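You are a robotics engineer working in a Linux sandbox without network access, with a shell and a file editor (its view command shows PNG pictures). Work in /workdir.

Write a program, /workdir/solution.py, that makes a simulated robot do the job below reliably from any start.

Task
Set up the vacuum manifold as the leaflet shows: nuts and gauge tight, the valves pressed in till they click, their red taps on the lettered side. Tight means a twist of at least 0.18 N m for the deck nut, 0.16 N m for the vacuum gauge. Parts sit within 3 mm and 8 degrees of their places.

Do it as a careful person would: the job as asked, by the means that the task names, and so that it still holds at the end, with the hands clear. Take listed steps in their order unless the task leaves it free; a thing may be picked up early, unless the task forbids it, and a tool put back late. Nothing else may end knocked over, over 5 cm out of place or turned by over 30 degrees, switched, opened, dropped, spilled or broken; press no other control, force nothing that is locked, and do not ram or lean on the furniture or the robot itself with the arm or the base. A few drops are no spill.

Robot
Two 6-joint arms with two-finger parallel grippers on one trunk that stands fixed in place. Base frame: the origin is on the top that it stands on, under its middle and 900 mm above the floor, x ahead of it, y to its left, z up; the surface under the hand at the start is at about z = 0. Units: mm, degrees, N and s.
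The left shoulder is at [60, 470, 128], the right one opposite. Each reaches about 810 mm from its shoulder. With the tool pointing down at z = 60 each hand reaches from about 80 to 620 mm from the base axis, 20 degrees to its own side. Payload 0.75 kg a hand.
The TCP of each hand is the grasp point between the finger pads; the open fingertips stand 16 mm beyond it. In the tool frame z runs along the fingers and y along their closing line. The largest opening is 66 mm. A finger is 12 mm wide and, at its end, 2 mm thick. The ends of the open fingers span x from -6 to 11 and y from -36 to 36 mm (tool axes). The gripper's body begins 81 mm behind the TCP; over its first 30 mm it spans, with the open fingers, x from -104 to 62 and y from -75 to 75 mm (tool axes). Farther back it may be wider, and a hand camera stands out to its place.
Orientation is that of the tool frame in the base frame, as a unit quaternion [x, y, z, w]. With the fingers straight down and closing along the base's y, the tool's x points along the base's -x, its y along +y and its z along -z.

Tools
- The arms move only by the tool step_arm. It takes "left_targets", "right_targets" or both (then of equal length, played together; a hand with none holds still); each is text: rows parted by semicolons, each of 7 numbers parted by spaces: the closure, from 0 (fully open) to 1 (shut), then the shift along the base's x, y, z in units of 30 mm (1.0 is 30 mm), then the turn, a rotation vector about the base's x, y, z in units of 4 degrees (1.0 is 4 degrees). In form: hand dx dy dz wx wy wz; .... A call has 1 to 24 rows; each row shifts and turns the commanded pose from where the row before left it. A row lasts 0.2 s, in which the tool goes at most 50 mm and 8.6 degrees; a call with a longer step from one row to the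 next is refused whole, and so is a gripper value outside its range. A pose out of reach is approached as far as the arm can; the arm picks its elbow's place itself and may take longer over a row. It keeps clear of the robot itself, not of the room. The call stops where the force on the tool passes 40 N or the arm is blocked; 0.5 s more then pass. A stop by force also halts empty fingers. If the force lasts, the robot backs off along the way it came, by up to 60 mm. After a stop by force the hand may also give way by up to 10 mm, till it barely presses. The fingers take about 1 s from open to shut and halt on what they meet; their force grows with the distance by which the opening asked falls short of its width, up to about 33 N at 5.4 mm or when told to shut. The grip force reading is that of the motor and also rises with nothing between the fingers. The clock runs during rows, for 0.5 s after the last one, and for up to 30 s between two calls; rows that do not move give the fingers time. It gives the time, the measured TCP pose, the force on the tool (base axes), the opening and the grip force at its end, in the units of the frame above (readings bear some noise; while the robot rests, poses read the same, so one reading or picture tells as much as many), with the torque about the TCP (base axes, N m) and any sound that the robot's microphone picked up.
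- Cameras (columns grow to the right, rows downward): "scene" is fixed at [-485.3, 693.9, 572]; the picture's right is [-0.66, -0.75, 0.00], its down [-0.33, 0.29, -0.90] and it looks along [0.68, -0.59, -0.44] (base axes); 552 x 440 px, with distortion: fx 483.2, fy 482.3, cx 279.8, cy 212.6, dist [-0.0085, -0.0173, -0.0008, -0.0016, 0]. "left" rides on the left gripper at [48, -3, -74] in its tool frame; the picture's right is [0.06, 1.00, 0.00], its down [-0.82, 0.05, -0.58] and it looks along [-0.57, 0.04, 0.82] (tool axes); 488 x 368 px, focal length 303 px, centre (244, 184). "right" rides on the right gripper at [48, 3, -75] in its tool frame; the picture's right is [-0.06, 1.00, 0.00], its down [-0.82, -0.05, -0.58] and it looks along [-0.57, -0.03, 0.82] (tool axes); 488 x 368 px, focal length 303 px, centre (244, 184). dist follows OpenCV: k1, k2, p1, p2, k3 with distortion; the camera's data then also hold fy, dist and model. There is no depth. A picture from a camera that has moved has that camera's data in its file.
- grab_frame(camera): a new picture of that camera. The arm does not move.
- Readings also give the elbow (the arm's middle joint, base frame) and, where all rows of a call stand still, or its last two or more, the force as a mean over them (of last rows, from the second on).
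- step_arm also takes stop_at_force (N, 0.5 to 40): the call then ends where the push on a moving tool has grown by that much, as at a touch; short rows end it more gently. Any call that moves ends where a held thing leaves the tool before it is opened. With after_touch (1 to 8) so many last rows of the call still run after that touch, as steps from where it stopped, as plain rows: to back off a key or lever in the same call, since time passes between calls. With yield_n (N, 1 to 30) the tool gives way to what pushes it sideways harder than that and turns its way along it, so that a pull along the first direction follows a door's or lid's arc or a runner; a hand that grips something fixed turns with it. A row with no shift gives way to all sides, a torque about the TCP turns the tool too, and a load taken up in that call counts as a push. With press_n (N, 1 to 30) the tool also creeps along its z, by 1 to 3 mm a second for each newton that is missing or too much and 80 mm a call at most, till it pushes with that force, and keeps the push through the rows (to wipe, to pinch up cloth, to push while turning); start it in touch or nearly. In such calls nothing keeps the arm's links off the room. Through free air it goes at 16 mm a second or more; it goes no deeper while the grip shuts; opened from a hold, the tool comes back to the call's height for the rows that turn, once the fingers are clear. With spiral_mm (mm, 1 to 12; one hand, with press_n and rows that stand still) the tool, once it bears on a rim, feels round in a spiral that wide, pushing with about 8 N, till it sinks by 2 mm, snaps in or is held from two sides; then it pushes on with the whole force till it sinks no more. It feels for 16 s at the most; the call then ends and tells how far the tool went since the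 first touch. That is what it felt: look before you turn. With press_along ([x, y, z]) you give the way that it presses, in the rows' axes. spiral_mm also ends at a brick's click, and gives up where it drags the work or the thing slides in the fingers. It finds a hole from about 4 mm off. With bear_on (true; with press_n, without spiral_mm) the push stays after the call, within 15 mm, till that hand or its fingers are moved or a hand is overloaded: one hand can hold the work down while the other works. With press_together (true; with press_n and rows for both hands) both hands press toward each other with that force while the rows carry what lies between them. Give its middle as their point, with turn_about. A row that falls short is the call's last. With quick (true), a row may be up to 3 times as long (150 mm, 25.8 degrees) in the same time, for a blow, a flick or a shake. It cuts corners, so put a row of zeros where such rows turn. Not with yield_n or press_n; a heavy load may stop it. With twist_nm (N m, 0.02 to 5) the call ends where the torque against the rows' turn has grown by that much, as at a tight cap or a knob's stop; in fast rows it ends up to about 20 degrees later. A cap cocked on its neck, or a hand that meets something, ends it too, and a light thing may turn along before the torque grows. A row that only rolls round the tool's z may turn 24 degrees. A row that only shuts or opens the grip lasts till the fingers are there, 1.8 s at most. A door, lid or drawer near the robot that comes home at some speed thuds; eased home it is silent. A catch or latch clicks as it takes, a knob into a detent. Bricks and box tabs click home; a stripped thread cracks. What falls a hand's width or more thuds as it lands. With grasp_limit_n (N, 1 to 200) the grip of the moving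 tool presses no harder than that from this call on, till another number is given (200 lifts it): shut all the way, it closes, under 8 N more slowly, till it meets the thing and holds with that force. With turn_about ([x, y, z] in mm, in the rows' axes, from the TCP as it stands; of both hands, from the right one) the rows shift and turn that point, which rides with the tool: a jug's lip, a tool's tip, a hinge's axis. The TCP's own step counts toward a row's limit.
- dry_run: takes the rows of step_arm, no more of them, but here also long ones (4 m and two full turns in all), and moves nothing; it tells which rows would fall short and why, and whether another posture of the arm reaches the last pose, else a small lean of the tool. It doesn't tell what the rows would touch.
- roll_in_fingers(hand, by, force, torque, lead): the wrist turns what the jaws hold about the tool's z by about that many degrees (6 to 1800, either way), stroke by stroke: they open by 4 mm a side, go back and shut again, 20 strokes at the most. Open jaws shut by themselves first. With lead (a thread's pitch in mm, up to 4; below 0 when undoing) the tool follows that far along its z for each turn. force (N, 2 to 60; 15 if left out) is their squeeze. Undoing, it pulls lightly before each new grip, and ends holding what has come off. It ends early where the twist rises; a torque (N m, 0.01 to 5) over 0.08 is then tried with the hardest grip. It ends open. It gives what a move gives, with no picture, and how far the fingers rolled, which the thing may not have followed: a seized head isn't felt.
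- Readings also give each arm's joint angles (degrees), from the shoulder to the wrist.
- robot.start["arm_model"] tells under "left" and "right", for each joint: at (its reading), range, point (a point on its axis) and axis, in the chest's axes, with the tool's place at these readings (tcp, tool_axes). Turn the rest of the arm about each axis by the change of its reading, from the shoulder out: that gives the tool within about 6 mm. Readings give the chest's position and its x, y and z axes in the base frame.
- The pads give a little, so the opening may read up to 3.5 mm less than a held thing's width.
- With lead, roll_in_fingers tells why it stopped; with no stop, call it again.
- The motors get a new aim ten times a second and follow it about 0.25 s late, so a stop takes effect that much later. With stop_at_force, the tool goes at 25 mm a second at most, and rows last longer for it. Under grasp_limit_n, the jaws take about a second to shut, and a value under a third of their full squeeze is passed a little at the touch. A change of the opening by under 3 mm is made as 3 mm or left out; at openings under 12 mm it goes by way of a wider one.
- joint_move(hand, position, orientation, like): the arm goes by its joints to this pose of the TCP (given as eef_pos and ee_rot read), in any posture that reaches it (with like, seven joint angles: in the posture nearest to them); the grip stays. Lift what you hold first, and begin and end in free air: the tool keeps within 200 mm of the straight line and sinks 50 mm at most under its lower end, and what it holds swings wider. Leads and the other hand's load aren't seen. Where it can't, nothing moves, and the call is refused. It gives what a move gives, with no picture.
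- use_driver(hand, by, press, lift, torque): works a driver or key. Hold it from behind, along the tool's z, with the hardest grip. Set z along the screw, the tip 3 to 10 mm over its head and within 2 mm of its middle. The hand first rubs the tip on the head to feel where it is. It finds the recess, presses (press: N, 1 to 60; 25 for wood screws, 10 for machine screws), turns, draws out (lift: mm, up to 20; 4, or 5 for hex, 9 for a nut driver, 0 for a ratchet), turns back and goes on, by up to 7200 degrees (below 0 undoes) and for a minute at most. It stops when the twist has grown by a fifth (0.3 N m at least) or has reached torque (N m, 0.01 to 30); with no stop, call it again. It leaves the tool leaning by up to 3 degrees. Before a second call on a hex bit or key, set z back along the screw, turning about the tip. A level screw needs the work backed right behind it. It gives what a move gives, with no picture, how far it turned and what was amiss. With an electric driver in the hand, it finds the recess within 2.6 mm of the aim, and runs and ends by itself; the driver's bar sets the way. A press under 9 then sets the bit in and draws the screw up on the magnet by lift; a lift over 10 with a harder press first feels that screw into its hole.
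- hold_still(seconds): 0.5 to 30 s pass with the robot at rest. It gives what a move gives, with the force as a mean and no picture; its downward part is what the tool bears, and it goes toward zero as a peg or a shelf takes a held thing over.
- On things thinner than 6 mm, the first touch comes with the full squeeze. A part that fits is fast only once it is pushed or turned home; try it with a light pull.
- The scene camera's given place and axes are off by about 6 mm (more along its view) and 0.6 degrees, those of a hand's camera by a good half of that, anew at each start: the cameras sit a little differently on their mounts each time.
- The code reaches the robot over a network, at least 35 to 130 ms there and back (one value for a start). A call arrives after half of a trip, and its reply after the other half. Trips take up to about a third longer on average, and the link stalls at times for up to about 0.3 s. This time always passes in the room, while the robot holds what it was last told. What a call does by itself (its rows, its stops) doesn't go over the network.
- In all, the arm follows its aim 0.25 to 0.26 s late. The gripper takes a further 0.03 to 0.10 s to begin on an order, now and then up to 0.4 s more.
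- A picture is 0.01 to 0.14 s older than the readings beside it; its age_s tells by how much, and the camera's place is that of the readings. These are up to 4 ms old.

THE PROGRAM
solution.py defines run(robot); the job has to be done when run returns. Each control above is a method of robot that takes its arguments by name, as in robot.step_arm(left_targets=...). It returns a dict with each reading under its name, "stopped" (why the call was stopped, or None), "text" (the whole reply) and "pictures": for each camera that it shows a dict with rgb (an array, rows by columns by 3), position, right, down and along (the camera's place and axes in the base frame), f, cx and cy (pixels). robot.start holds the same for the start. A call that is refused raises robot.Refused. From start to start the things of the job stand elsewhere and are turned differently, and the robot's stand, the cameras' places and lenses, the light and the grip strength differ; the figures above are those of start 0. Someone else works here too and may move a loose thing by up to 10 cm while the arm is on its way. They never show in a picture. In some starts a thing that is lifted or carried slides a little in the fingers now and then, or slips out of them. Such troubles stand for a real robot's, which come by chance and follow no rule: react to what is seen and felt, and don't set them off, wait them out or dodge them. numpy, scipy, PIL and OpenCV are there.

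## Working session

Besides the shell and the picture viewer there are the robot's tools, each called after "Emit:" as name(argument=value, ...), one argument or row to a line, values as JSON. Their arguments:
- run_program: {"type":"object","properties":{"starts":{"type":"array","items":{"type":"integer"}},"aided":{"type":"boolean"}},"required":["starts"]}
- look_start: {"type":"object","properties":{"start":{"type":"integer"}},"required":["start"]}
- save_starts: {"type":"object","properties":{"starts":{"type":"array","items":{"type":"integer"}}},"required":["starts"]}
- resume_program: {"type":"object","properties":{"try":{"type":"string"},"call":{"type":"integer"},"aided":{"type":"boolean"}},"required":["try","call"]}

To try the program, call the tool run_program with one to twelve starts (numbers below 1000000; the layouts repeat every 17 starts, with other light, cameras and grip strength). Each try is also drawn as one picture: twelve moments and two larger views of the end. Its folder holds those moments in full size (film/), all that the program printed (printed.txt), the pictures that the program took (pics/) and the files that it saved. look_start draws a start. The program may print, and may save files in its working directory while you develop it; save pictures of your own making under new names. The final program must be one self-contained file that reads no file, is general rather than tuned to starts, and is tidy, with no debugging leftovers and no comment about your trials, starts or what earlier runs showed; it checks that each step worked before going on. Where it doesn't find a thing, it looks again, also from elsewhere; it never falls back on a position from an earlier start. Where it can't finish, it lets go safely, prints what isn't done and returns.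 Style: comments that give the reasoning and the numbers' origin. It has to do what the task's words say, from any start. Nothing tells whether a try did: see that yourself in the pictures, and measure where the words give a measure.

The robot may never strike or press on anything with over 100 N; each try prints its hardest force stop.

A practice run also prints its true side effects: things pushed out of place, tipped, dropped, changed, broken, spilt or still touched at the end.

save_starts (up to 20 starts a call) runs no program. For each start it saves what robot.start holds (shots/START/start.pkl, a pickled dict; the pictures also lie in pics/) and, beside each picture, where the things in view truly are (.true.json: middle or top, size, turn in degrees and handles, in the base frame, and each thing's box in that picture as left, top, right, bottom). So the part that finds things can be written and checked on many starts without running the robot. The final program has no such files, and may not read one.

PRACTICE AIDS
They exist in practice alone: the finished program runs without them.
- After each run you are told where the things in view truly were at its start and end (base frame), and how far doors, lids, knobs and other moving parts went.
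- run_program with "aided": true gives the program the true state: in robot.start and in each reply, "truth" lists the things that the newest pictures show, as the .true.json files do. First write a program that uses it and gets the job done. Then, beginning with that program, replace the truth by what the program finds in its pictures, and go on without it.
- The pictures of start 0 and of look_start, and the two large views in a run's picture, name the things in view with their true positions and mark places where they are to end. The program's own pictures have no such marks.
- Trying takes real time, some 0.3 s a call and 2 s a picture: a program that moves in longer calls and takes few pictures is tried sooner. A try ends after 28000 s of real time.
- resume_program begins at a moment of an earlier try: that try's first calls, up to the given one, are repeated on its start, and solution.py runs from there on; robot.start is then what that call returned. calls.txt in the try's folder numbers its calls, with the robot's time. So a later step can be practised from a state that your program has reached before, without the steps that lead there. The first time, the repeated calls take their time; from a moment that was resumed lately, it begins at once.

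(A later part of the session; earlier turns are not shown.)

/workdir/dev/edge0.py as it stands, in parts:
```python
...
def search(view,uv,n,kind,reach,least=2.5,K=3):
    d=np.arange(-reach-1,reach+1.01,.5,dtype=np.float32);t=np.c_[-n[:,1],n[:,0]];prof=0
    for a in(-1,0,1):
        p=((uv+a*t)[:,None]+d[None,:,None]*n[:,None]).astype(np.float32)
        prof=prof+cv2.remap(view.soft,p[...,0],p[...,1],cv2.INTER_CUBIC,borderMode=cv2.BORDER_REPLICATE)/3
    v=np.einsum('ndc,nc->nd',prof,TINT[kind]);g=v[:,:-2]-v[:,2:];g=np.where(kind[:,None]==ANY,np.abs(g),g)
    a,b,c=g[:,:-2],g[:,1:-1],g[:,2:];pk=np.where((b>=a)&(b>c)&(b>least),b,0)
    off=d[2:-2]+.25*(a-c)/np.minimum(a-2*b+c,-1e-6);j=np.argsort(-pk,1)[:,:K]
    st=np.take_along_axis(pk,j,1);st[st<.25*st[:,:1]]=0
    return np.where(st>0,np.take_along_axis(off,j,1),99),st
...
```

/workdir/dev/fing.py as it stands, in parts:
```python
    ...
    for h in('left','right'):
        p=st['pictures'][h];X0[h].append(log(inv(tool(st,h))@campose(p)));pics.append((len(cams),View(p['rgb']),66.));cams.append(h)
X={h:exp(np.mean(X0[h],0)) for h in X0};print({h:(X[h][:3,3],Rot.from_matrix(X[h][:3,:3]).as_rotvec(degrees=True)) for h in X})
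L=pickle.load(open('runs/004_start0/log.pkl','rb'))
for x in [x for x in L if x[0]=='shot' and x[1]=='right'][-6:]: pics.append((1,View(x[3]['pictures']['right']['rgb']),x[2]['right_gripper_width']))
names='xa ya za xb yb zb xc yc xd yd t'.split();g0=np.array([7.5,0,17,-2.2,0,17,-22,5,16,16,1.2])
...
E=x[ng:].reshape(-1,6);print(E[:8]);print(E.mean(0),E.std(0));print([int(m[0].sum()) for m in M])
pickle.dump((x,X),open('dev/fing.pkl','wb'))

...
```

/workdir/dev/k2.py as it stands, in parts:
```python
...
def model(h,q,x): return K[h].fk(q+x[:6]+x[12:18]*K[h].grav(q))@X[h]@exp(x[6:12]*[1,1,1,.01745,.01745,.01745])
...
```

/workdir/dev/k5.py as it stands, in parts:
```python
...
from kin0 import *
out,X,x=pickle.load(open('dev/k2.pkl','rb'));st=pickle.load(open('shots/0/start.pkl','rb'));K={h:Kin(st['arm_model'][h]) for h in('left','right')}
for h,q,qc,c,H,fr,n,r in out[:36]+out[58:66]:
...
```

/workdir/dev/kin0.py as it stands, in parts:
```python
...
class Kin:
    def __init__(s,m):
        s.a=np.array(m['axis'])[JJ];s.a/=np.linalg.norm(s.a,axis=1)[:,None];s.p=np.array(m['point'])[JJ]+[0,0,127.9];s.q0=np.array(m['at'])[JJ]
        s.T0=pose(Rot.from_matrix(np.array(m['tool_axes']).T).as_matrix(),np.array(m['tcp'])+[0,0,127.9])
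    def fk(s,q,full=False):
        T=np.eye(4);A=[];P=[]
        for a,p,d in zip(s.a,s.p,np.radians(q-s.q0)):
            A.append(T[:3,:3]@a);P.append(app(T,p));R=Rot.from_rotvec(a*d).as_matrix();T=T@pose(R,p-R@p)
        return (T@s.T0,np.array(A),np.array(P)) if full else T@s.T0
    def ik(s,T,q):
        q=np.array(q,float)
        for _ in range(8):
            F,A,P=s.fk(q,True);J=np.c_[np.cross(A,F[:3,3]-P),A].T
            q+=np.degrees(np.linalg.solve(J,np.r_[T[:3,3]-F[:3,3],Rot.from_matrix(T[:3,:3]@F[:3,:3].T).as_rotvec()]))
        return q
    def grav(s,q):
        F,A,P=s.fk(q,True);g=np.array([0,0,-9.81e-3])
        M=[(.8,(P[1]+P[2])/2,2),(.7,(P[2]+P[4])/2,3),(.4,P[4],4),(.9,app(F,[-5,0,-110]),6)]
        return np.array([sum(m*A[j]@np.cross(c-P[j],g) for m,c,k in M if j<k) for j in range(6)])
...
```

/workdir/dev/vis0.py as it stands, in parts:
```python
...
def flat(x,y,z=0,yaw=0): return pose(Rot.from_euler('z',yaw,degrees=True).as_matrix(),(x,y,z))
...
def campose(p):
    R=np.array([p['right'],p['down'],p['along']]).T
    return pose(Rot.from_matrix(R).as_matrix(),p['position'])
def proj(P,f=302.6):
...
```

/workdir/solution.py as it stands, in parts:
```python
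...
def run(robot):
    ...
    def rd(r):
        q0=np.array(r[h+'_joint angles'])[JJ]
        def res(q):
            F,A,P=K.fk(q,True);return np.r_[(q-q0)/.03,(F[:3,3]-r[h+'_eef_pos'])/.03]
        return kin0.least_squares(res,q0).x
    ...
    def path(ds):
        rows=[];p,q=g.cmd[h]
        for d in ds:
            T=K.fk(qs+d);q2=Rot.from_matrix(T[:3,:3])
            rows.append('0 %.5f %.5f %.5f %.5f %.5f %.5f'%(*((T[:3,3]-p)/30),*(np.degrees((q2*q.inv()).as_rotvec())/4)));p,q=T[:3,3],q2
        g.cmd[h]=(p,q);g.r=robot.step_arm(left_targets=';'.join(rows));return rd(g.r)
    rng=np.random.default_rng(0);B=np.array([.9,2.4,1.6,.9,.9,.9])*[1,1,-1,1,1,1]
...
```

View /workdir/dev/m.png

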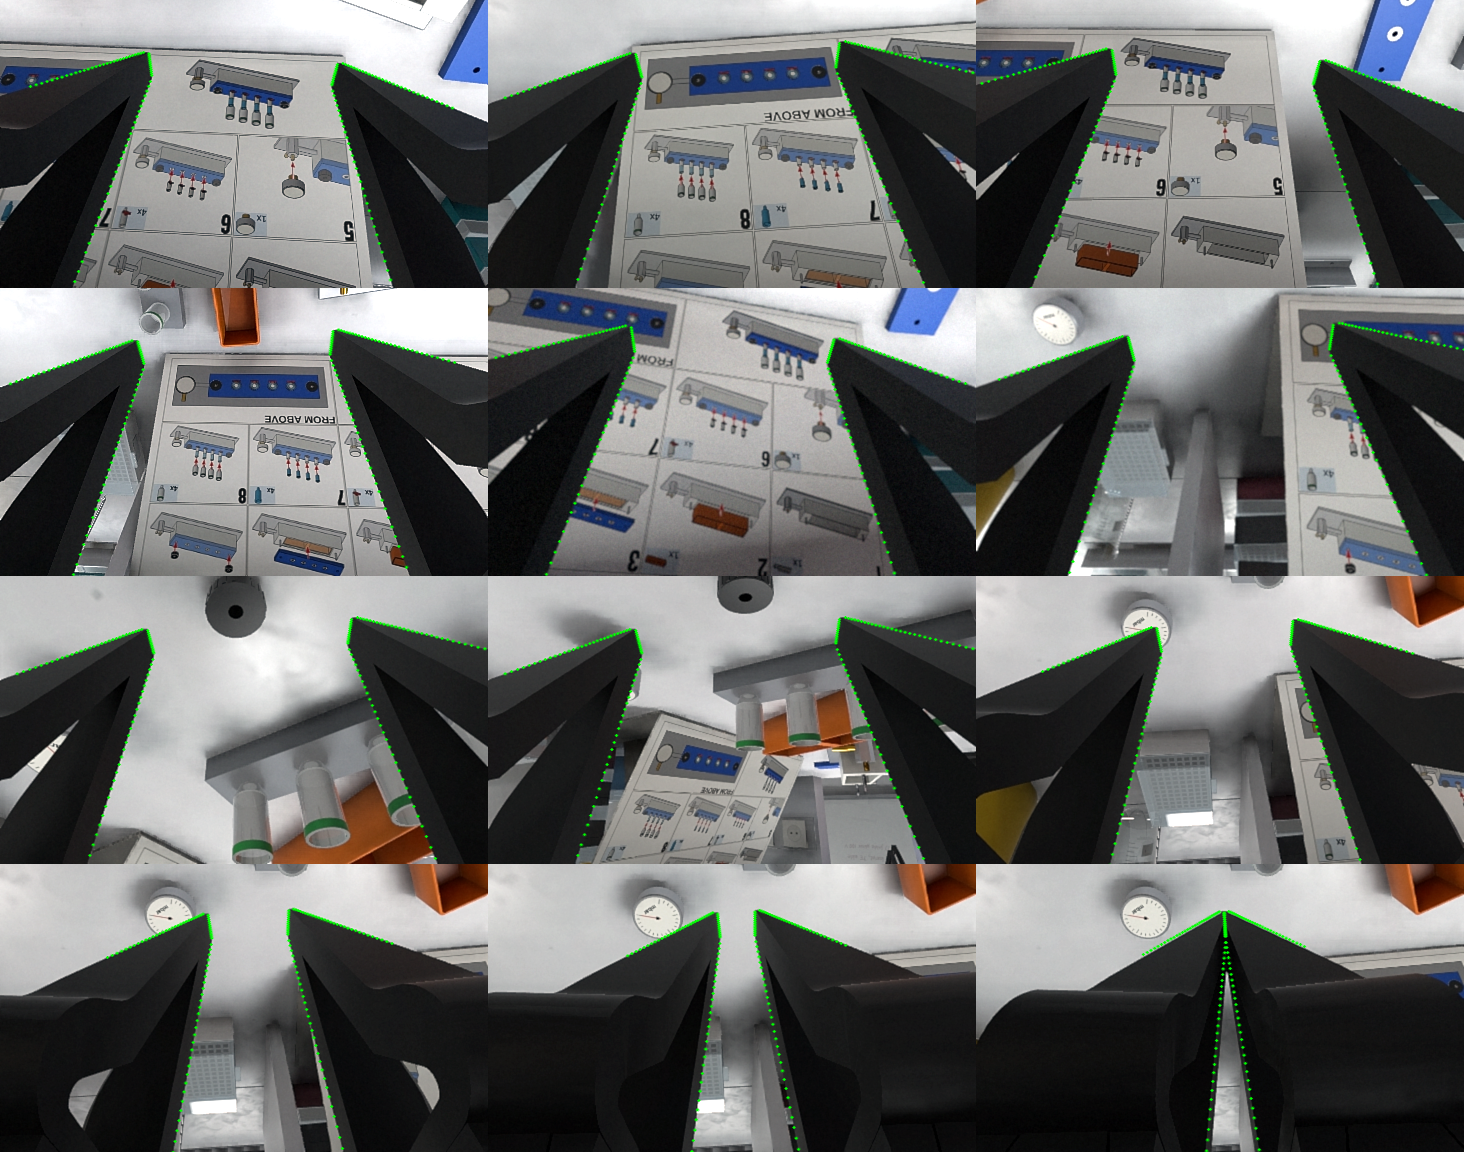

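```bash
cd /workdir && cat > dev/k6.py <<'E'
import sys; sys.path.insert(0,'dev')
from kin0 import *
out,X,x=pickle.load(open('dev/k2.pkl','rb'));st=pickle.load(open('shots/0/start.pkl','rb'));K={h:Kin(st['arm_model'][h]) for h in('left','right')}
xf,XF=pickle.load(open('dev/fing.pkl','rb'));E=xf[11:].reshape(-1,6);S=np.r_[1,1,1,.01745,.01745,.01745]
for ih,hh in enumerate(K):
    D=[o for o in out[61:] if o[0]==hh];XE=XF[hh]@exp(E[ih]*S)
    D=[(K[hh].ik(K[hh].fk(o[1])@X[hh]@inv(XF[hh]),o[1]),)+o[2:] for o in D]
    def run(use,verbose=False):
        def res(x):
            x=x*use;R=[]
            for (q,qc,c,H,fr,n,r) in D:
                if fr<.6: continue
                g=K[hh].grav(q);qr=np.radians(q)
                T=flat(*K[hh].p[1])@exp(x[18:24]*S)@flat(*-K[hh].p[1])@K[hh].fk(q+x[:6]+x[12:18]*g+x[24:30]*np.sin(qr)+x[30:36]*np.cos(qr)+x[36:42]*(q-K[hh].q0)/100+x[42:48]*np.tanh(g/.05))@exp(x[6:12]*S)@XE
                e=log(inv(c)@T);Cv=np.linalg.inv(H+1e-6*np.eye(6))+np.diag([.3**2]*3+[.002**2]*3)
                R.append(np.linalg.cholesky(np.linalg.inv(Cv)).T@e if not verbose else np.r_[(T@[-0,0,100,1]-c@[0,0,100,1])[:3],np.degrees(c[:3,:3]@e[3:])])
            return np.array(R) if verbose else np.r_[np.concatenate(R),x/np.r_[[2]*6,2,2,2,.4,.4,.4,[1]*6,3,3,3,.5,.5,.5,[1]*12,[2]*6,[1]*6]]
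        s=least_squares(res,np.zeros(48),loss='soft_l1');verbose=True;e=res(s.x)
        print(hh,round(s.cost),len(e),'rms',e.std(0));print('   ',[(n,s.x[i*6:i*6+6].round(2).tolist()) for i,n in enumerate(['off','tool','flex','base','sin','cos','gain','gs']) if use[i*6]])
    for u in([1,0,1,0,0,0,0,0],[1,0,1,1,0,0,0,0],[1,1,1,1,0,0,0,0],[1,0,1,0,1,1,0,0],[1,0,1,1,1,1,0,0],[1,0,1,1,0,0,1,0],[1,1,1,1,1,1,1,1]): run(np.repeat(u,6))
E
python dev/k6.py
```

```text
left 559 25 rms [1.25 3.85 1.25 0.4  0.54 0.24]
    [('off', [-0.82, -1.47, 7.09, 3.04, -0.86, -0.17]), ('flex', [-0.0, 0.11, -1.45, 5.44, 0.48, 0.24])]
left 149 25 rms [0.61 1.04 0.82 0.24 0.2  0.15]
    [('off', [-0.92, 0.7, -2.92, 2.76, -1.54, -0.26]), ('flex', [-0.0, 0.05, 0.39, -0.0, -0.19, -0.02]), ('base', [-10.51, 3.85, 0.71, -0.54, 0.16, 0.05])]
left 132 25 rms [0.57 0.93 0.75 0.24 0.21 0.15]
    [('off', [-0.96, 0.78, -1.71, 2.75, -1.47, -0.26]), ('tool', [0.99, 0.8, 0.93, 0.17, 0.09, 0.01]), ('flex', [0.0, 0.03, 0.13, -0.08, 0.31, 0.02]), ('base', [-9.72, 3.01, 1.3, -0.48, 0.01, 0.05])]
left 392 25 rms [1.07 1.63 1.08 0.27 0.41 0.71]
    [('off', [-2.54, -2.29, 3.81, 2.88, -1.84, -0.5]), ('flex', [-0.0, 0.18, -0.88, 0.99, -0.12, 0.31]), ('sin', [2.56, -0.04, 0.58, 0.16, 0.8, 1.15]), ('cos', [0.49, 0.52, -0.64, 0.14, 0.0, -0.38])]
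left 125 25 rms [0.41 1.04 0.82 0.21 0.19 0.12]
    [('off', [-1.27, 0.23, -2.73, 2.47, -2.18, -0.18]), ('flex', [0.0, -0.08, 0.5, 0.64, -0.27, -0.02]), ('base', [-11.58, 5.13, 3.78, -0.54, 0.07, 0.07]), ('sin', [-0.1, 0.1, -0.45, 0.5, 0.02, -0.09]), ('cos', [0.75, 1.54, 0.13, 0.34, -0.2, 0.09])]
left 131 25 rms [0.44 1.   0.83 0.23 0.2  0.09]
    [('off', [-1.05, 2.19, -3.37, 2.8, -2.05, -0.32]), ('flex', [0.0, -0.12, 0.53, 0.98, -0.16, 0.04]), ('base', [-12.16, 4.77, 3.06, -0.55, 0.07, 0.06]), ('gain', [-0.77, 1.12, -0.17, 1.42, 0.19, -0.18])]
left 113 25 rms [0.42 0.88 0.76 0.22 0.2  0.11]
    [('off', [-1.52, 0.96, -1.31, 2.45, -1.85, -0.2]), ('tool', [1.07, 0.69, 0.44, 0.11, 0.09, 0.01]), ('flex', [-0.0, -0.11, 0.27, -0.03, -0.18, -0.0]), ('base', [-10.7, 3.93, 3.56, -0.5, -0.0, 0.08]), ('sin', [0.39, 0.15, -0.39, 0.04, -0.23, -0.1]), ('cos', [0.47, 0.75, 0.05, 0.33, 0.04, 0.04]), ('gain', [-0.81, 0.57, -0.25, 0.09, 0.01, 0.02]), ('gs', [-0.0, 0.22, -0.29, 0.0, 0.01, -0.07])]
right 264 23 rms [1.06 1.91 1.08 0.34 0.36 0.07]
    [('off', [0.19, -1.62, -0.58, 1.74, -2.47, -2.88]), ('flex', [0.0, 0.07, 0.4, 1.59, -0.12, -0.06])]
right 103 23 rms [0.61 0.68 0.76 0.19 0.32 0.06]
    [('off', [-0.62, 0.79, -4.09, 1.58, -2.46, -3.75]), ('flex', [0.0, -0.04, 0.81, 0.21, -0.23, 0.11]), ('base', [-9.99, -3.48, 0.95, 0.24, -0.02, -0.04])]
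right 87 23 rms [0.62 0.47 0.79 0.17 0.29 0.06]
    [('off', [-0.53, 0.27, -2.97, 1.55, -2.3, -3.57]), ('tool', [1.1, 0.46, -2.81, -0.04, 0.01, -0.07]), ('flex', [-0.0, -0.03, 0.57, -0.66, -0.71, 0.16]), ('base', [-8.45, -2.34, -2.19, -0.17, 0.11, -0.03])]
right 223 23 rms [1.44 1.41 0.94 0.29 0.32 0.11]
    [('off', [0.94, -3.83, -0.54, 0.56, -1.37, -3.03]), ('flex', [-0.0, 0.2, 0.74, 1.65, -4.28, -0.13]), ('sin', [-0.47, -1.59, -1.61, 0.68, -1.37, 0.22]), ('cos', [-0.81, 1.43, 1.02, 1.15, 2.23, 0.04])]
right 86 23 rms [0.55 0.47 0.79 0.19 0.27 0.07]
    [('off', [0.59, 0.46, -2.67, -0.14, -2.44, -3.78]), ('flex', [0.0, -0.09, 0.62, 0.95, -0.37, -0.15]), ('base', [-9.89, -2.43, 1.61, 0.13, -0.01, 0.04]), ('sin', [-1.1, 0.23, -0.01, 1.01, -0.28, 0.12]), ('cos', [-0.89, 0.39, 0.39, 1.78, 0.19, -0.12])]
right 90 23 rms [0.58 0.49 0.77 0.2  0.28 0.06]
    [('off', [-0.74, 0.16, -2.69, 1.58, -2.79, -3.78]), ('flex', [0.0, -0.0, 0.66, 1.37, -0.33, -0.11]), ('base', [-10.1, -2.41, 1.79, 0.2, 0.0, -0.04]), ('gain', [0.49, -0.76, -0.64, 2.01, -0.38, 0.21])]
right 74 23 rms [0.54 0.35 0.79 0.17 0.25 0.05]
    [('off', [0.7, 0.02, -0.96, 0.8, -2.44, -3.55]), ('tool', [0.84, -0.02, -3.04, -0.04, 0.04, -0.07]), ('flex', [-0.0, -0.03, 0.23, 0.2, -0.69, -0.01]), ('base', [-8.95, -1.64, -1.58, -0.16, 0.05, 0.04]), ('sin', [-1.32, -0.35, -0.06, 0.34, -0.19, 0.03]), ('cos', [-0.58, 0.24, 1.01, 0.83, 0.06, -0.14]), ('gain', [0.38, 0.26, 1.03, 0.69, -0.2, 0.03]), ('gs', [0.0, 0.01, -0.22, -0.05, -0.01, -0.25])]
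```

```bash
mkdir -p /workdir/src && cd /workdir && cat > src/a_geometry.py <<'E'
"""Sets up the vacuum manifold: trough, deck, nuts, gauge, valves, columns, funnels.

The arms' readings are off by centimetres while the fits leave about a millimetre.  So the parts
are modelled by their edges, and every hand picture refines, in one Kalman filter, where the parts
are, how they sit in the fingers and what the errors of the arms and cameras are.
Units: mm, degrees (radians inside twists), N.  Poses are 4 x 4 matrices.
"""
import cv2
import numpy as np
from scipy.spatial.transform import Rotation

UP = np.array([0.0, 0.0, 1.0])
DEG = np.pi / 180


class Trouble(Exception):
    """A step that could not be done."""


# ---------------------------------------------------------------------------- geometry

def frame(rotation=None, origin=(0, 0, 0)):
    pose = np.eye(4)
    pose[:3, 3] = origin
    if rotation is not None:
        pose[:3, :3] = rotation
    return pose


def rotation_of(vector):
    return cv2.Rodrigues(np.array(vector, float))[0]


def vector_of(rotation):
    return Rotation.from_matrix(rotation).as_rotvec()


def at(x=0.0, y=0.0, z=0.0, yaw=0.0):
    return frame(rotation_of(UP * yaw * DEG), (x, y, z))


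def inv(pose):
    return frame(pose[:3, :3].T, -pose[:3, :3].T @ pose[:3, 3])


def exp(twist):
    return frame(rotation_of(twist[3:]), twist[:3])


def apply(pose, points):
    return np.asarray(points, float) @ pose[:3, :3].T + pose[:3, 3]


def gap(start, end):
    """The shift and the turn, in world axes, that lead from one pose to another."""
    return np.r_[end[:3, 3] - start[:3, 3], vector_of(end[:3, :3] @ start[:3, :3].T)]


def adjoint(pose):
    """Turns a small motion in a frame's own axes into one about the world's origin."""
    rotation = pose[:3, :3]
    out = np.zeros((6, 6))
    out[:3, :3] = out[3:, 3:] = rotation
    out[:3, 3:] = np.cross(pose[:3, 3], rotation.T).T
    return out


def yaw_of(pose):
    return np.arctan2(pose[1, 0], pose[0, 0]) / DEG


def tilt_of(pose):
    return np.arccos(np.clip(abs(pose[2, 2]), 0, 1)) / DEG


def wrap(angle, period=360):
    return (angle + period / 2) % period - period / 2


def spread(shift, turn):
    """Standard deviations of a twist, from mm and degrees (one value or one per axis)."""
    return np.r_[np.broadcast_to(shift, 3), np.broadcast_to(turn, 3) * DEG]


def pointing(x, y, z, yaw=0.0, lean=0.0):
    """A tool pose with the fingers down; the camera looks towards yaw, and lean tips them so."""
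    return at(x, y, z, yaw) @ frame(rotation_of([0, (180 - lean) * DEG, 0]))


E
cat > src/b_shapes.py <<'E'
# ---------------------------------------------------------------------------- the parts' edges

# How the colour changes across an edge: the weights of red, green and blue that are larger on
# the inner side.  ANY takes either sign; NONE marks an edge that does not show.
ANY, LIGHT, DARK, BLUE, WARM, RED, GREEN, NONE = range(8)
TINT = np.array([[1 / 3] * 3, [1 / 3] * 3, [-1 / 3] * 3, [-.6, 0, .6], [.6, 0, -.6],
                 [.6, -.6, 0], [-.4, .8, -.4], [0, 0, 0]], np.float32)


class Shape:
    """Points on a part's edges, and boxes and drums for what it hides.

    A row holds the point, the edge's direction, the normals of its two faces, the outward
    direction, the colour change as an outline and as a fold, and the edge's number.
    """

    def __init__(self):
        self.rows = np.zeros((0, 18))
        self.tubes, self.boxes, self.drums = [], [], []

    def add(self, points, along, face1, face2, outward, rim, fold):
        vectors = [np.broadcast_to(v, points.shape) for v in (along, face1, face2, outward)]
        marks = np.tile([rim, fold, len(self.rows)], (len(points), 1))
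        self.rows = np.vstack([self.rows, np.hstack([points, *vectors, marks])])

    def line(self, start, end, face1, face2, rim=ANY, fold=ANY, step=2.0):
        start, end = np.array(start, float), np.array(end, float)
        length = np.linalg.norm(end - start)
        count = max(2, round(length / step))
        points = start + (np.arange(count)[:, None] + .5) / count * (end - start)
        self.add(points, (end - start) / length, face1, face2, np.add(face1, face2), rim, fold)

    def box(self, low, high, rim=ANY, fold=ANY, solid=True, upright=True, foot=True, step=2.0):
        corners, axes = np.array([low, high], float), np.eye(3)
        for axis in range(3 if upright else 2):
            i, j = [k for k in range(3) if k != axis]
            for side_i in (0, 1):
                for side_j in (0, 1) if foot or axis == 2 else (1,):
                    ends = corners.copy()
                    ends[:, i], ends[:, j] = corners[side_i, i], corners[side_j, j]
                    self.line(*ends, axes[i] * (2 * side_i - 1), axes[j] * (2 * side_j - 1),
                              rim, fold, step)
        if solid:
            self.boxes.append(corners)

    def hollow(self, x, half_length, half_width, z):
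        """The upper edge of a rectangular recess."""
        for side in (-1, 1):
            dx, dy = side * half_length, side * half_width
            self.line((x - half_length, dy, z), (x + half_length, dy, z), UP, (0, -side, 0))
            self.line((x + dx, -half_width, z), (x + dx, half_width, z), UP, (-side, 0, 0))

    def ring(self, radius, z, rim=ANY, fold=ANY, face=1, x=0.0):
        """The upper (face 1) or lower (face -1) rim of a cylinder, or a flat circle (face 0)."""
        angle = np.linspace(0, 2 * np.pi, int(np.clip(6 * radius, 16, 90)), endpoint=False)
        out = np.c_[np.cos(angle), np.sin(angle), 0 * angle]
        faces = (UP * face, out, out + UP * face, rim, fold) if face else (UP, UP, out, rim, rim)
        self.add((x, 0, z) + radius * out, np.cross(UP, out), *faces)

    def tube(self, radius, low, high, kind=ANY, x=0.0):
        self.tubes.append((x, radius, low, high, kind))
        self.drums.append((x, radius, low, high))

    def edges(self, eye):
        """All rows, with the outlines of the cylinders as they show from this place."""
        rows = [self.rows]
        for number, (x, radius, low, high, kind) in enumerate(self.tubes):
            toward = np.r_[eye[0] - x, eye[1], 0]
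            distance = max(np.linalg.norm(toward), radius * 1.01)
            toward /= distance
            for side in (-1, 1):
                out = rotation_of(UP * side * np.arccos(radius / distance)) @ toward
                heights = np.arange(low + .6, high, 1.2)
                block = np.tile(np.r_[(x, 0, 0) + radius * out, UP, toward, -toward, out,
                                      kind, kind, -1 - number], (len(heights), 1))
                block[:, 2] = heights
                rows.append(block)
        return np.vstack(rows)

    def hides(self, points, eye):
        """Which points lie behind the solids; these are shrunk so as to spare their own edges."""
        ray = eye - points
        ray[np.abs(ray) < 1e-6] = 1e-6
        hidden = np.zeros(len(points), bool)
        for low, high in self.boxes:
            a, b = (low + .3 - points) / ray, (high - .3 - points) / ray
            enter, leave = np.minimum(a, b).max(1), np.maximum(a, b).min(1)
            hidden |= (leave > np.maximum(enter, 0)) & (enter < 1)
        for x, radius, low, high in self.drums:
            offset = points[:, :2] - (x, 0)
            square, mixed = (ray[:, :2] ** 2).sum(1), (offset * ray[:, :2]).sum(1)
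            root = mixed ** 2 - square * ((offset ** 2).sum(1) - (radius - .3) ** 2)
            half = np.sqrt(np.maximum(root, 0))
            a, b = (low + .3 - points[:, 2]) / ray[:, 2], (high - .3 - points[:, 2]) / ray[:, 2]
            enter = np.maximum((-mixed - half) / square, np.minimum(a, b))
            leave = np.minimum((-mixed + half) / square, np.maximum(a, b))
            hidden |= (root > 0) & (leave > np.maximum(enter, 0)) & (enter < 1)
        return hidden


# The parts' sizes were measured in pictures.  Each origin is under the part's middle.
# The base's x runs towards the gauge post; its lettered side, opposite the barb, faces -y.
BODY_X, BODY_TOP, STUD_TOP = -30.0, 60.0, 84.0
POST_X, POST_TOP, BRASS_TOP = 142.6, 50.0, 61.0
STUDS = (-105.0, 105.0)                       # along the deck, from its middle
PORTS = (-60.0, -20.0, 20.0, 60.0)
RACK_HOLES = (-67.5, -22.5, 22.5, 67.5)
DECK_TOP, TROUGH_TOP, NUT_TOP, GAUGE_TOP = 12.0, 43.0, 15.0, 35.0
VALVE_TOP, COLUMN_TOP, FUNNEL_TOP = 41.0, 36.0, 58.0


def base_shape():
    shape = Shape()
    top = BODY_TOP - .4                       # what shows as the edge is the middle of a chamfer
    shape.box((-164.7, -49.5, 0), (164.7, 49.5, 9.5), upright=False, foot=False)
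    shape.box((BODY_X - 119.9, -28.8, 9.5), (BODY_X + 119.9, 28.8, top), solid=False)
    shape.hollow(BODY_X, 90.2, 24.2, top)
    for low, high in (((-120, -29), (120, -24.2)), ((-120, 24.2), (120, 29)),
                      ((-120, -29), (-90.2, 29)), ((90.2, -29), (120, 29))):
        shape.boxes.append(np.array([(*low, 0), (*high, top)]) + (BODY_X, 0, 0))
    for stud in STUDS:
        shape.tube(2.9, top, STUD_TOP - .5, x=BODY_X + stud)
        shape.ring(2.9, STUD_TOP - .5, fold=NONE, x=BODY_X + stud)
        shape.ring(2.9, top, face=-1, x=BODY_X + stud)
    shape.tube(3, POST_TOP, BRASS_TOP, WARM, POST_X)
    shape.ring(3, BRASS_TOP, WARM, NONE, x=POST_X)
    shape.ring(3, POST_TOP, WARM, face=-1, x=POST_X)
    for k in range(6):
        first, face, corner, next_face = (at(yaw=60 * k + 30 * i)[:3, 0] for i in (1, 2, 3, 4))
        first, corner = 12 * first + (POST_X, 0, 0), 12 * corner + (POST_X, 0, 0)
        shape.line(first + UP * POST_TOP, corner + UP * POST_TOP, UP, face)
        shape.line(corner + UP * 10, corner + UP * POST_TOP, face, next_face)
    shape.drums.append((POST_X, 10.4, 0, POST_TOP))
    return shape


def deck_shape():
    shape = Shape()
    top = DECK_TOP - .2
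    shape.box((-120, -29, 0), (120, 29, top), BLUE)
    for port in PORTS:
        shape.ring(8.55, top, WARM, face=0, x=port)       # white is warmer than the deck's blue
        shape.ring(3.2, top, DARK, face=0, x=port)
    for stud in STUDS:
        shape.ring(3.4, top, DARK, face=0, x=stud)
    return shape


def trough_shape():
    shape = Shape()
    top = TROUGH_TOP - .2
    shape.box((-87.8, -22.1, 2), (87.8, 22.1, top), WARM, upright=False)
    shape.hollow(0, 85.4, 19.7, top)
    for side in (-1, 1):
        shape.line((5.9 * side, -19.7, top), (5.9 * side, 19.7, top), UP, (side, 0, 0))
    return shape


def rack_shape(half_width):
    shape = Shape()
    shape.box((-89.7, -half_width, 0), (89.7, half_width, 18), foot=False)
    return shape


def nut_shape():
    shape = Shape()
    shape.ring(12.8, NUT_TOP, DARK)
    shape.ring(3.1, NUT_TOP, DARK, face=0)
    shape.ring(12.8, 0, DARK, face=-1)
    shape.tube(12.8, 0, NUT_TOP, DARK)
    return shape


def gauge_shape():
    shape = Shape()
    shape.ring(20, GAUGE_TOP, LIGHT, face=0)
    shape.ring(21.4, 34.1, fold=NONE)
    shape.ring(21.4, 17.4, face=-1)
    shape.tube(21.4, 17.4, 34.1)
    shape.tube(7.3, 0, 17.4, WARM)
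    shape.ring(7.3, 0, WARM, face=-1)
    return shape


def valve_shape():
    """The tap is on its -y side."""
    shape = Shape()
    shape.ring(6.85, VALVE_TOP, LIGHT, face=0)
    shape.ring(4.8, VALVE_TOP, face=0)
    shape.ring(3.1, VALVE_TOP - 1.65, DARK, face=0)
    shape.tube(6.85, 10, VALVE_TOP - 1.65)
    shape.box((-8.8, -12.65, 17.2), (8.8, -10, 19.8), RED, NONE, step=1)
    return shape


def column_shape():
    shape = Shape()
    shape.ring(7.5, COLUMN_TOP, BLUE)
    shape.ring(5.8, COLUMN_TOP, DARK, face=0)
    shape.ring(4.3, COLUMN_TOP - 1.5, DARK, face=0)
    shape.tube(6.3, 12, COLUMN_TOP - 3, BLUE)
    shape.drums.append((0, 7.5, COLUMN_TOP - 3, COLUMN_TOP - 1.5))
    return shape


def funnel_shape():
    shape = Shape()
    shape.ring(11.55, FUNNEL_TOP, fold=NONE)
    shape.ring(9.65, FUNNEL_TOP, face=0)
    shape.ring(11.55, 57.5, NONE, GREEN)
    shape.ring(11.55, 53, GREEN, GREEN, face=-1)
    shape.tube(11.55, 25, 53)
    return shape


def finger_outline(opening, side):
    """A finger's outline as its camera sees it, in the tool frame, from the base of its far edge
    round the tip to its knuckle; fitted to pictures at several openings."""
    corners = np.array([(-25.4, 6.3, -45), (-2.56, -.1, 17), (7.3, .1, 17.5), (7.3, 1, 17.5),
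                        (14.8, 17.5, -20), (17.4, 23.2, -33), (17.4, 120, -33)])
    return (corners + (0, opening / 2, 0)) * (1, side, 1)


E
cat > src/c_vision.py <<'E'
# ---------------------------------------------------------------------------- pictures

class Picture:
    """A hand camera's picture, white-balanced, with the searches for edges in it."""

    def __init__(self, data):
        rgb = data["rgb"].astype(np.float32)
        sample = rgb[::4, ::4].reshape(-1, 3)
        light = sample.mean(1)
        grey = (light >= np.median(light)) & (np.ptp(sample, axis=1) < .4 * light + 1)
        # Most of what is bright is the grey bench or white paper: scale that to a neutral 150.
        white = np.median(sample[grey] if grey.sum() > 50 else sample, 0) + 1
        self.rgb = cv2.GaussianBlur(rgb * (150 / white).astype(np.float32), (0, 0), .6)
        self.focal = data["f"]
        self.centre = np.array([data["cx"], data["cy"]]) - .5      # in pixel indices
        self.size = np.array(rgb.shape[1::-1])
        self.fingers = np.zeros(rgb.shape[:2], np.uint8)
        self.slopes = [cv2.Sobel(self.rgb, -1, *order, scale=.25) for order in ((1, 0), (0, 1))]

    def project(self, points):
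        return points[..., :2] / np.maximum(points[..., 2:], 1) * self.focal + self.centre

    def mask_fingers(self, tool_in_camera, opening):
        for side in (-1, 1):
            outline = self.project(apply(tool_in_camera, finger_outline(opening, side)))
            below = outline[1] + 3 * (outline[0] - outline[1])
            polygon = np.vstack([below, outline, (outline[-1, 0], below[1])])
            cv2.fillPoly(self.fingers, [polygon.round().astype(np.int32)], 1)
        self.fingers = cv2.dilate(self.fingers, np.ones((7, 7)))

    def shows(self, pixels):
        inside = ((pixels > 3) & (pixels < self.size - 4)).all(-1)
        u, v = np.moveaxis(np.clip(pixels.round().astype(int), 0, self.size - 1), -1, 0)
        return inside & (self.fingers[v, u] == 0)

    def normals(self, pose, points, along, outward):
        """The pixels of edge points and the edges' outward normals there."""
        pixels = self.project(apply(pose, points))
        along, outward = (self.project(apply(pose, points + .05 * v)) - pixels
                          for v in (along, outward))
        normal = along[:, ::-1] * (1, -1) / (np.linalg.norm(along, axis=1)[:, None] + 1e-9)
        return pixels, normal * np.where((normal * outward).sum(1) < 0, -1, 1)[:, None]

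    def visible(self, shape, pose, screens=()):
        """A shape's edge points that show, about 2.5 px apart: points, pixels, normals, kinds.

        The poses are in the camera's frame; screens are other shapes with theirs.
        """
        eye = inv(pose)[:3, 3]
        rows = shape.edges(eye)
        sight = eye - rows[:, :3]
        sight /= np.linalg.norm(sight, axis=1)[:, None]
        facing = np.array([(rows[:, k:k + 3] * sight).sum(1) for k in (6, 9)])
        rows[:, 15] = np.where(facing.min(0) > 0, rows[:, 16], rows[:, 15])
        seen = apply(pose, rows[:, :3])
        rows = rows[(facing.max(0) > .03) & (rows[:, 15] != NONE) & (seen[:, 2] > 20)
                    & self.shows(self.project(seen))]
        for other, other_pose in [(shape, pose), *screens]:
            if len(rows):
                back = inv(other_pose)
                rows = rows[~other.hides(apply(back @ pose, rows[:, :3]), back[:3, 3])]
        pixels, normal = self.normals(pose, rows[:, :3], rows[:, 3:6], rows[:, 12:15])
        keep = np.unique(np.c_[pixels // 2.5, rows[:, 17]], axis=0, return_index=True)[1]
        return rows[keep, :3], pixels[keep], normal[keep], rows[keep, 15].astype(int)

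    def search(self, pixels, normal, kind, reach):
        """The three strongest edges of the right kind along each normal: offsets, strengths."""
        steps = np.arange(-reach - 1, reach + 1.01, .5)
        profile = 0
        for aside in (-1, 0, 1):
            line = (pixels + aside * normal[:, ::-1] * (1, -1))[:, None]
            line = (line + steps[:, None] * normal[:, None]).astype(np.float32)
            profile += cv2.remap(self.rgb, line, None, cv2.INTER_CUBIC,
                                 borderMode=cv2.BORDER_REPLICATE) / 3
        value = np.einsum("ndc,nc->nd", profile, TINT[kind])
        slope = value[:, :-2] - value[:, 2:]
        slope = np.where(kind[:, None] == ANY, np.abs(slope), slope)
        before, here, after = slope[:, :-2], slope[:, 1:-1], slope[:, 2:]
        peak = np.where((here >= before) & (here > after) & (here > 2.5), here, 0)  # over the grain
        offset = steps[2:-2] + .25 * (before - after) / np.minimum(before - 2 * here + after, -1e-6)
        best = np.argsort(-peak, 1)[:, :3]
        strength = np.take_along_axis(peak, best, 1)
        strength[strength < .25 * strength[:, :1]] = 0
        return np.where(strength > 0, np.take_along_axis(offset, best, 1), 99), strength

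    def best_shift(self, pixels, normal, kind, sigma):
        """The shift, expected to be about sigma px, that lays the most points on edges."""
        reach = int(min(3 * sigma, 40))
        steps = np.arange(-reach, reach + 1, 1 + reach // 20)
        shifts = np.stack(np.meshgrid(steps, steps), -1).reshape(-1, 2)
        score = np.zeros(len(shifts))
        every = 1 + len(pixels) // 200
        for pixel, (nx, ny), k in zip(pixels[::every], normal[::every], kind[::every]):
            u, v = np.clip(pixel.round().astype(int) + shifts, 0, self.size - 1).T
            du, dv = (slope[v, u] @ TINT[k] for slope in self.slopes)
            score += edge_score(du * nx + dv * ny, du * ny - dv * nx, k) * (self.fingers[v, u] == 0)
        score *= np.exp(-.03 * (shifts ** 2).sum(1) / sigma ** 2)
        return shifts[score.argmax()]

    def scan(self, camera, parts, low, high, yaws, count=4):
        """The likeliest places of a thing that stands on the bench between two corners (x, y).

        Seen from above, the plane of a level edge shifts just as the thing does.  So the picture
        is redrawn on each such plane and the edges are slid over it, turn by turn.
        """
        cell, margin = 2.0, 90
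        rows = np.vstack([np.c_[apply(pose, shape.rows[:, :3]), shape.rows[:, 12:15] @ pose[:3, :3].T,
                                shape.rows[:, 15]][shape.rows[:, 8] > .9] for shape, pose in parts])
        rows = rows[rows[:, 6] != NONE]
        rows = rows[::1 + len(rows) // 200]
        xs, ys = (np.arange(a - margin * cell, b + margin * cell, cell) for a, b in zip(low, high))
        grid = np.stack(np.meshgrid(xs, ys, [0.0], indexing="ij"), -1)[:, :, 0]
        nx, ny = len(xs) - 2 * margin, len(ys) - 2 * margin
        planes, maps = {}, {}

        def response(z, kind, direction):
            if z not in planes:
                pixels = self.project(apply(inv(camera), grid + UP * z))
                flat = cv2.remap(cv2.GaussianBlur(self.rgb, (0, 0), .7), pixels.astype(np.float32),
                                 None, cv2.INTER_LINEAR)
                planes[z] = ([cv2.Sobel(flat, -1, *order, scale=.25) for order in ((0, 1), (1, 0))],
                             cv2.erode(self.shows(pixels).astype(np.uint8), np.ones((3, 3))))
            if (z, kind, direction) not in maps:
                (dx, dy), shown = planes[z]
                dx, dy = dx @ TINT[kind], dy @ TINT[kind]
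                c, s = np.cos(direction * np.pi / 12), np.sin(direction * np.pi / 12)
                value = edge_score(dx * c + dy * s, dx * s - dy * c, kind).astype(np.float32)
                # A point that shows no edge counts against the place; a hidden one is neutral.
                maps[z, kind, direction] = (cv2.dilate(value, np.ones((3, 3))) - .3) * shown
            return maps[z, kind, direction]

        best, best_yaw = np.full((nx, ny), -1e9, np.float32), np.zeros((nx, ny))
        for yaw in yaws:
            turn = at(yaw=yaw)
            cells = (apply(turn, rows[:, :3])[:, :2] / cell).round().astype(int) + margin
            out = apply(turn, rows[:, 3:6])
            directions = (np.arctan2(out[:, 1], out[:, 0]) * 12 / np.pi).round().astype(int) % 24
            score = np.zeros((nx, ny), np.float32)
            for (i, j), direction, row in zip(cells, directions, rows):
                score += response(round(row[2]), int(row[6]), direction)[i:i + nx, j:j + ny]
            score = cv2.blur(score, (3, 3))
            best_yaw[score > best] = yaw
            best = np.maximum(best, score)
        places = []
        for _ in range(count):
            i, j = np.unravel_index(best.argmax(), best.shape)
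            if best[i, j] > .1 * len(rows):
                places.append((best[i, j] / len(rows), at(xs[i + margin], ys[j + margin], 0, best_yaw[i, j])))
            best[max(i - 6, 0):i + 7, max(j - 6, 0):j + 7] = -1e9
        return places


def edge_score(across, along, kind):
    """Near 1 where the colour changes clearly, straight across the edge and in the right sense."""
    across = np.abs(across) if kind == ANY else np.maximum(-across, 0)
    return across ** 2 / (across ** 2 + 8 * along ** 2 + 25)


E
cat > src/d_world.py <<'E'
# ---------------------------------------------------------------------------- the estimate

class Node:
    """A frame that hangs on another, or on the bench.  Its small errors are six of the states."""

    def __init__(self, world, name="", shape=None):
        self.world, self.name, self.shape = world, name, shape
        self.parent, self.local, self.known = None, np.eye(4), False
        self.slot = world.new_states(6)
        world.nodes.append(self)

    def pose(self):
        return self.parent.pose() @ self.local if self.parent else self.local

    def jacobian(self):
        """How the states move this frame in the world."""
        matrix = self.parent.jacobian() if self.parent else np.zeros((6, len(self.world.cov)))
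        matrix[:, self.slot] += adjoint(self.pose())
        return matrix

    def nudge(self, change):
        self.local = self.local @ exp(change[self.slot])

    def root(self):
        """The lowest part of the stack that this one belongs to."""
        return self.parent.root() if self.parent and self.parent.shape else self

    def put(self, parent, local, sigma):
        """Start afresh from this pose."""
        self.parent, self.local, self.known = parent, local, True
        self.world.cov[self.slot] = self.world.cov[:, self.slot] = 0
        self.loosen(sigma)
        return self

    def loosen(self, sigma):
        self.world.cov[self.slot, self.slot] += np.diag(np.square(sigma))

    def hand_to(self, parent, sigma):
        """Hang on another frame from now on, without moving."""
        pose, motion = self.pose(), self.jacobian()
        if parent:
            motion -= parent.jacobian()
        change = np.eye(len(self.world.cov))
        change[self.slot] = adjoint(inv(pose)) @ motion
        self.world.cov = change @ self.world.cov @ change.T
        self.parent, self.local = parent, inv(parent.pose()) @ pose if parent else pose
        self.loosen(sigma)


class World:
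    """The poses of all frames with their joint covariance: an iterated Kalman filter."""

    # However many points a part shows, its model is only so exact.
    MODEL_ERROR = spread(.15, .1)

    def __init__(self):
        self.nodes, self.cov = [], np.zeros((0, 0))

    def new_states(self, count):
        self.cov = np.pad(self.cov, (0, count))
        return slice(len(self.cov) - count, len(self.cov))

    def save(self):
        return self.cov.copy(), [dict(vars(node)) for node in self.nodes]

    def restore(self, saved):
        self.cov = saved[0].copy()
        for node, values in zip(self.nodes, saved[1]):
            vars(node).update(values)

    def parts(self):
        return [node for node in self.nodes if node.shape and node.known]

    def sightings(self, picture, camera, parts):
        """For each of these parts that should show: points, pixels, normals, kinds."""
        back = inv(camera.pose())
        poses = {part: back @ part.pose() for part in self.parts()}
        found = {}
        for part in parts:
            screens = [(other.shape, pose) for other, pose in poses.items() if other is not part]
            sighting = picture.visible(part.shape, poses[part], screens)
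            if len(sighting[0]) >= 6:
                found[part] = sighting
        return found

    @staticmethod
    def gradients(picture, pose, points, normal):
        """How far the pixels go along their normals when the part moves in its own axes."""
        seen = apply(pose, points)
        slope = np.c_[normal, -(normal * seen[:, :2]).sum(1) / seen[:, 2]]
        slope = slope * picture.focal / seen[:, 2:] @ pose[:3, :3]
        return np.c_[slope, np.cross(points, slope)]

    @staticmethod
    def relative(part, camera):
        """How the states move a part against the camera, in the part's axes."""
        return adjoint(inv(part.pose())) @ (part.jacobian() - camera.jacobian())

    def fit(self, picture, camera, sight, reaches=(6, 3, 2)):
        """Move the states so that the edges which sight() lists lie on those of the picture."""
        size = len(self.cov)
        total, gain = np.zeros(size), self.cov
        for reach in reaches:
            matches = {}
            for part, (points, pixels, normal, kind) in sight(reach).items():
                offset, strength = picture.search(pixels, normal, kind, reach)
                matches[part] = (points, normal, offset + (pixels * normal).sum(1)[:, None],
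                                 np.minimum(strength / 10, 1), self.relative(part, camera))
            # The width of the robust weights shrinks from the search's reach to an edge's noise.
            for width in np.geomspace(reach, max(.6, reach / 6), 4):
                back = inv(camera.pose())
                information, pull = np.zeros((size, size)), np.zeros(size)
                for part, (points, normal, target, trust, motion) in matches.items():
                    pose = back @ part.pose()
                    miss = target - (picture.project(apply(pose, points)) * normal).sum(1)[:, None]
                    weight = trust / (1 + (miss / width) ** 2) ** 2
                    pick = np.arange(len(points)), weight.argmax(1)
                    rows = self.gradients(picture, pose, points, normal)
                    weighted = rows.T * weight[pick] / (1.5 * width) ** 2
                    capped = np.linalg.solve(np.eye(6) + weighted @ rows * self.MODEL_ERROR ** 2,
                                             weighted)
                    information += motion.T @ (capped @ rows) @ motion
                    pull += motion.T @ (capped @ miss[pick])
                gain = np.linalg.solve(np.eye(size) + self.cov @ information, self.cov)
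                change = gain @ (pull + information @ total) - total
                total += change
                for node in self.nodes:
                    node.nudge(change)
        self.cov = (gain + gain.T) / 2

    def align(self, picture, camera, parts):
        """Fit these parts; each stack is first slid to where it matches best."""
        def sight(reach):
            found = self.sightings(picture, camera, parts)
            for root in {part.root() for part in found} if reach == 6 else ():
                stack = [part for part in found if part.root() is root]
                variance = []
                for part in stack:
                    points, _, normal, _ = found[part]
                    pose = inv(camera.pose()) @ part.pose()
                    rows = self.gradients(picture, pose, points, normal) @ self.relative(part, camera)
                    variance.extend(((rows @ self.cov) * rows).sum(1))
                sigma = np.sqrt(np.percentile(variance, 75))
                if sigma > 1:
                    edges = (np.concatenate([found[part][k] for part in stack]) for k in (1, 2, 3))
                    shift = picture.best_shift(*edges, sigma)
                    for part in stack:
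                        found[part][1][:] += shift
            return found

        self.fit(picture, camera, sight, (6, 4, 3, 2))

    def agreement(self, picture, camera, parts):
        """For each part: how many of its points should show, and how many lie on an edge."""
        counts = {}
        for part, (_, pixels, normal, kind) in self.sightings(picture, camera, parts).items():
            offset = picture.search(pixels, normal, kind, 3)[0]
            counts[part] = np.array([len(pixels), (np.abs(offset).min(1) < .9).sum()])
        return counts

    def update(self, picture, camera, parts=None):
        """Learn from a picture.  Returns the agreement of the parts that are where expected."""
        parts = self.parts() if parts is None else parts
        saved = self.save()
        while parts:
            self.align(picture, camera, parts)
            counts = self.agreement(picture, camera, parts)
            stacks = {}
            for part, count in counts.items():
                stacks[part.root()] = stacks.get(part.root(), 0) + count
            # Stray edges match a fifth of the points or so, the right ones well over half.
            wrong = [root for root, (shown, met) in stacks.items() if met < .42 * shown]
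            if not wrong:
                return counts
            parts = [part for part in counts if part.root() not in wrong]
            self.restore(saved)
        return {}


E
cat > src/e_arm.py <<'E'
# ---------------------------------------------------------------------------- the arms

JOINTS = [0, 1, 3, 4, 5, 6]                   # the third of the seven readings is a dummy
FULL_OPENING = 66.0
# Friction holds each joint back by this much (degrees) in the way that it last moved; measured
# from the readings of moves to and fro.
FRICTION_LAG = np.array([.14, .97, .52, .16, .28, .2])


class Linkage(Node):
    """An arm's joints.  Its states are each joint's offset and its give under gravity."""

    def __init__(self, world, model, chest):
        super().__init__(world)
        self.give_slot = world.new_states(6)
        self.offset, self.give = np.zeros(6), np.zeros(6)
        self.axes = np.array(model["axis"])[JOINTS]
        self.axes /= np.linalg.norm(self.axes, axis=1)[:, None]
        self.shoulder = np.array(model["point"][1]) + UP * chest[2]
        self.points = np.array(model["point"])[JOINTS] - model["point"][1]
        self.zero = self.angles = np.array(model["at"])[JOINTS]
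        self.limits = np.array(model["range"])[JOINTS]
        self.tool = frame(Rotation.from_matrix(np.array(model["tool_axes"]).T).as_matrix(),
                          np.subtract(model["tcp"], model["point"][1]))
        # The task tells of errors of 2 to 6 degrees at the hand, which change with the load.
        self.parent = Node(world).put(None, frame(None, self.shoulder), spread((7, 7, 4), .4))
        self.loosen(np.full(6, 2.0))
        world.cov[self.give_slot, self.give_slot] = np.eye(6) * .5 ** 2

    def chain(self, angles):
        """From the shoulder: the tool's pose, the joints' axes and points on them."""
        pose, axes, points = np.eye(4), [], []
        for axis, point, turn in zip(self.axes, self.points, (angles - self.zero) * DEG):
            axes.append(pose[:3, :3] @ axis)
            points.append(apply(pose, point))
            rotation = rotation_of(axis * turn)
            pose = pose @ frame(rotation, point - rotation @ point)
        return pose @ self.tool, np.array(axes), np.array(points)

    def load(self, angles):
        """Gravity's torque on each joint in N m, from rough masses of the links and the hand."""
        tool, axes, points = self.chain(angles)
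        masses = ((.8, (points[1] + points[2]) / 2, 2), (.7, (points[2] + points[4]) / 2, 3),
                  (.4, points[4], 4), (.9, apply(tool, (0, 0, -110)), 6))
        torque = np.zeros(6)
        for mass, centre, joints in masses:
            lever = centre - points[:joints]
            torque[:joints] += mass * (axes[:joints, 1] * lever[:, 0] - axes[:joints, 0] * lever[:, 1])
        return torque * 9.81e-3

    def bent(self, angles):
        return angles + self.offset + self.give * self.load(angles)

    def read_pose(self, angles):
        """The tool's pose as the robot reads it at these angles."""
        return frame(None, self.shoulder) @ self.chain(angles)[0]

    def pose(self, angles=None):
        return self.parent.pose() @ self.chain(self.bent(self.angles if angles is None else angles))[0]

    def jacobian(self):
        _, axes, points = self.chain(self.bent(self.angles))
        turns = adjoint(self.parent.pose()) @ np.c_[np.cross(points, axes), axes].T * DEG
        matrix = self.parent.jacobian()
        matrix[:, self.slot], matrix[:, self.give_slot] = turns, turns * self.load(self.angles)
        return matrix

    def nudge(self, change):
        self.offset, self.give = self.offset + change[self.slot], self.give + change[self.give_slot]

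    def rates(self, angles):
        """The tool's shift and turn for a degree of each joint."""
        tool, axes, points = self.chain(angles)
        return np.c_[np.cross(axes, tool[:3, 3] - points), axes].T * DEG

    def solve(self, target, angles, pose_at):
        """The angles near these at which pose_at gives the target; None if there are none."""
        for _ in range(40):
            miss = gap(pose_at(angles), target)
            if np.abs(miss / spread(.01, .005)).max() < 1:
                return angles
            step = np.linalg.lstsq(self.rates(angles), miss, rcond=None)[0]
            angles = angles + step / max(1, np.abs(step).max() / 20)
        return None


class Arm:
    """Moves a hand to true poses, and keeps the estimate in step with its readings."""

    def __init__(self, robot, world, side):
        self.robot, self.world, self.side = robot, world, side
        self.links = Linkage(world, robot.start["arm_model"][side], robot.start["chest position"])
        self.tool = Node(world).put(self.links, np.eye(4), self.UNMODELLED)
        self.closure, self.held = 0.0, None
        self.note(robot.start)
        self.command = self.links.angles
        self.last_view = self.links.angles
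        data = robot.start["pictures"][side]
        self.mount = inv(self.links.read_pose(self.links.angles)) @ self.camera_pose(data)
        self.camera = Node(world).put(self.tool, self.mount, spread((2, 2, 4), .35))
        self.fit_fingers(Picture(data))

    # What the joints' model leaves unexplained; it changes over about 100 mm of travel.
    UNMODELLED = spread(.7, .2)

    @staticmethod
    def camera_pose(data):
        axes = np.array([data["right"], data["down"], data["along"]]).T
        return frame(Rotation.from_matrix(axes).as_matrix(), data["position"])

    def note(self, reply):
        """Take in a reply's readings; the TCP's is finer than the angles', so it refines them."""
        angles = np.array(reply[self.side + "_joint angles"])[JOINTS]
        rates = self.links.rates(angles)[:3]
        miss = reply[self.side + "_eef_pos"] - self.links.read_pose(angles)[:3, 3]
        self.links.angles = angles + rates.T @ np.linalg.solve(rates @ rates.T + np.eye(3), miss)
        self.opening = reply[self.side + "_gripper_width"]
        self.reply = reply

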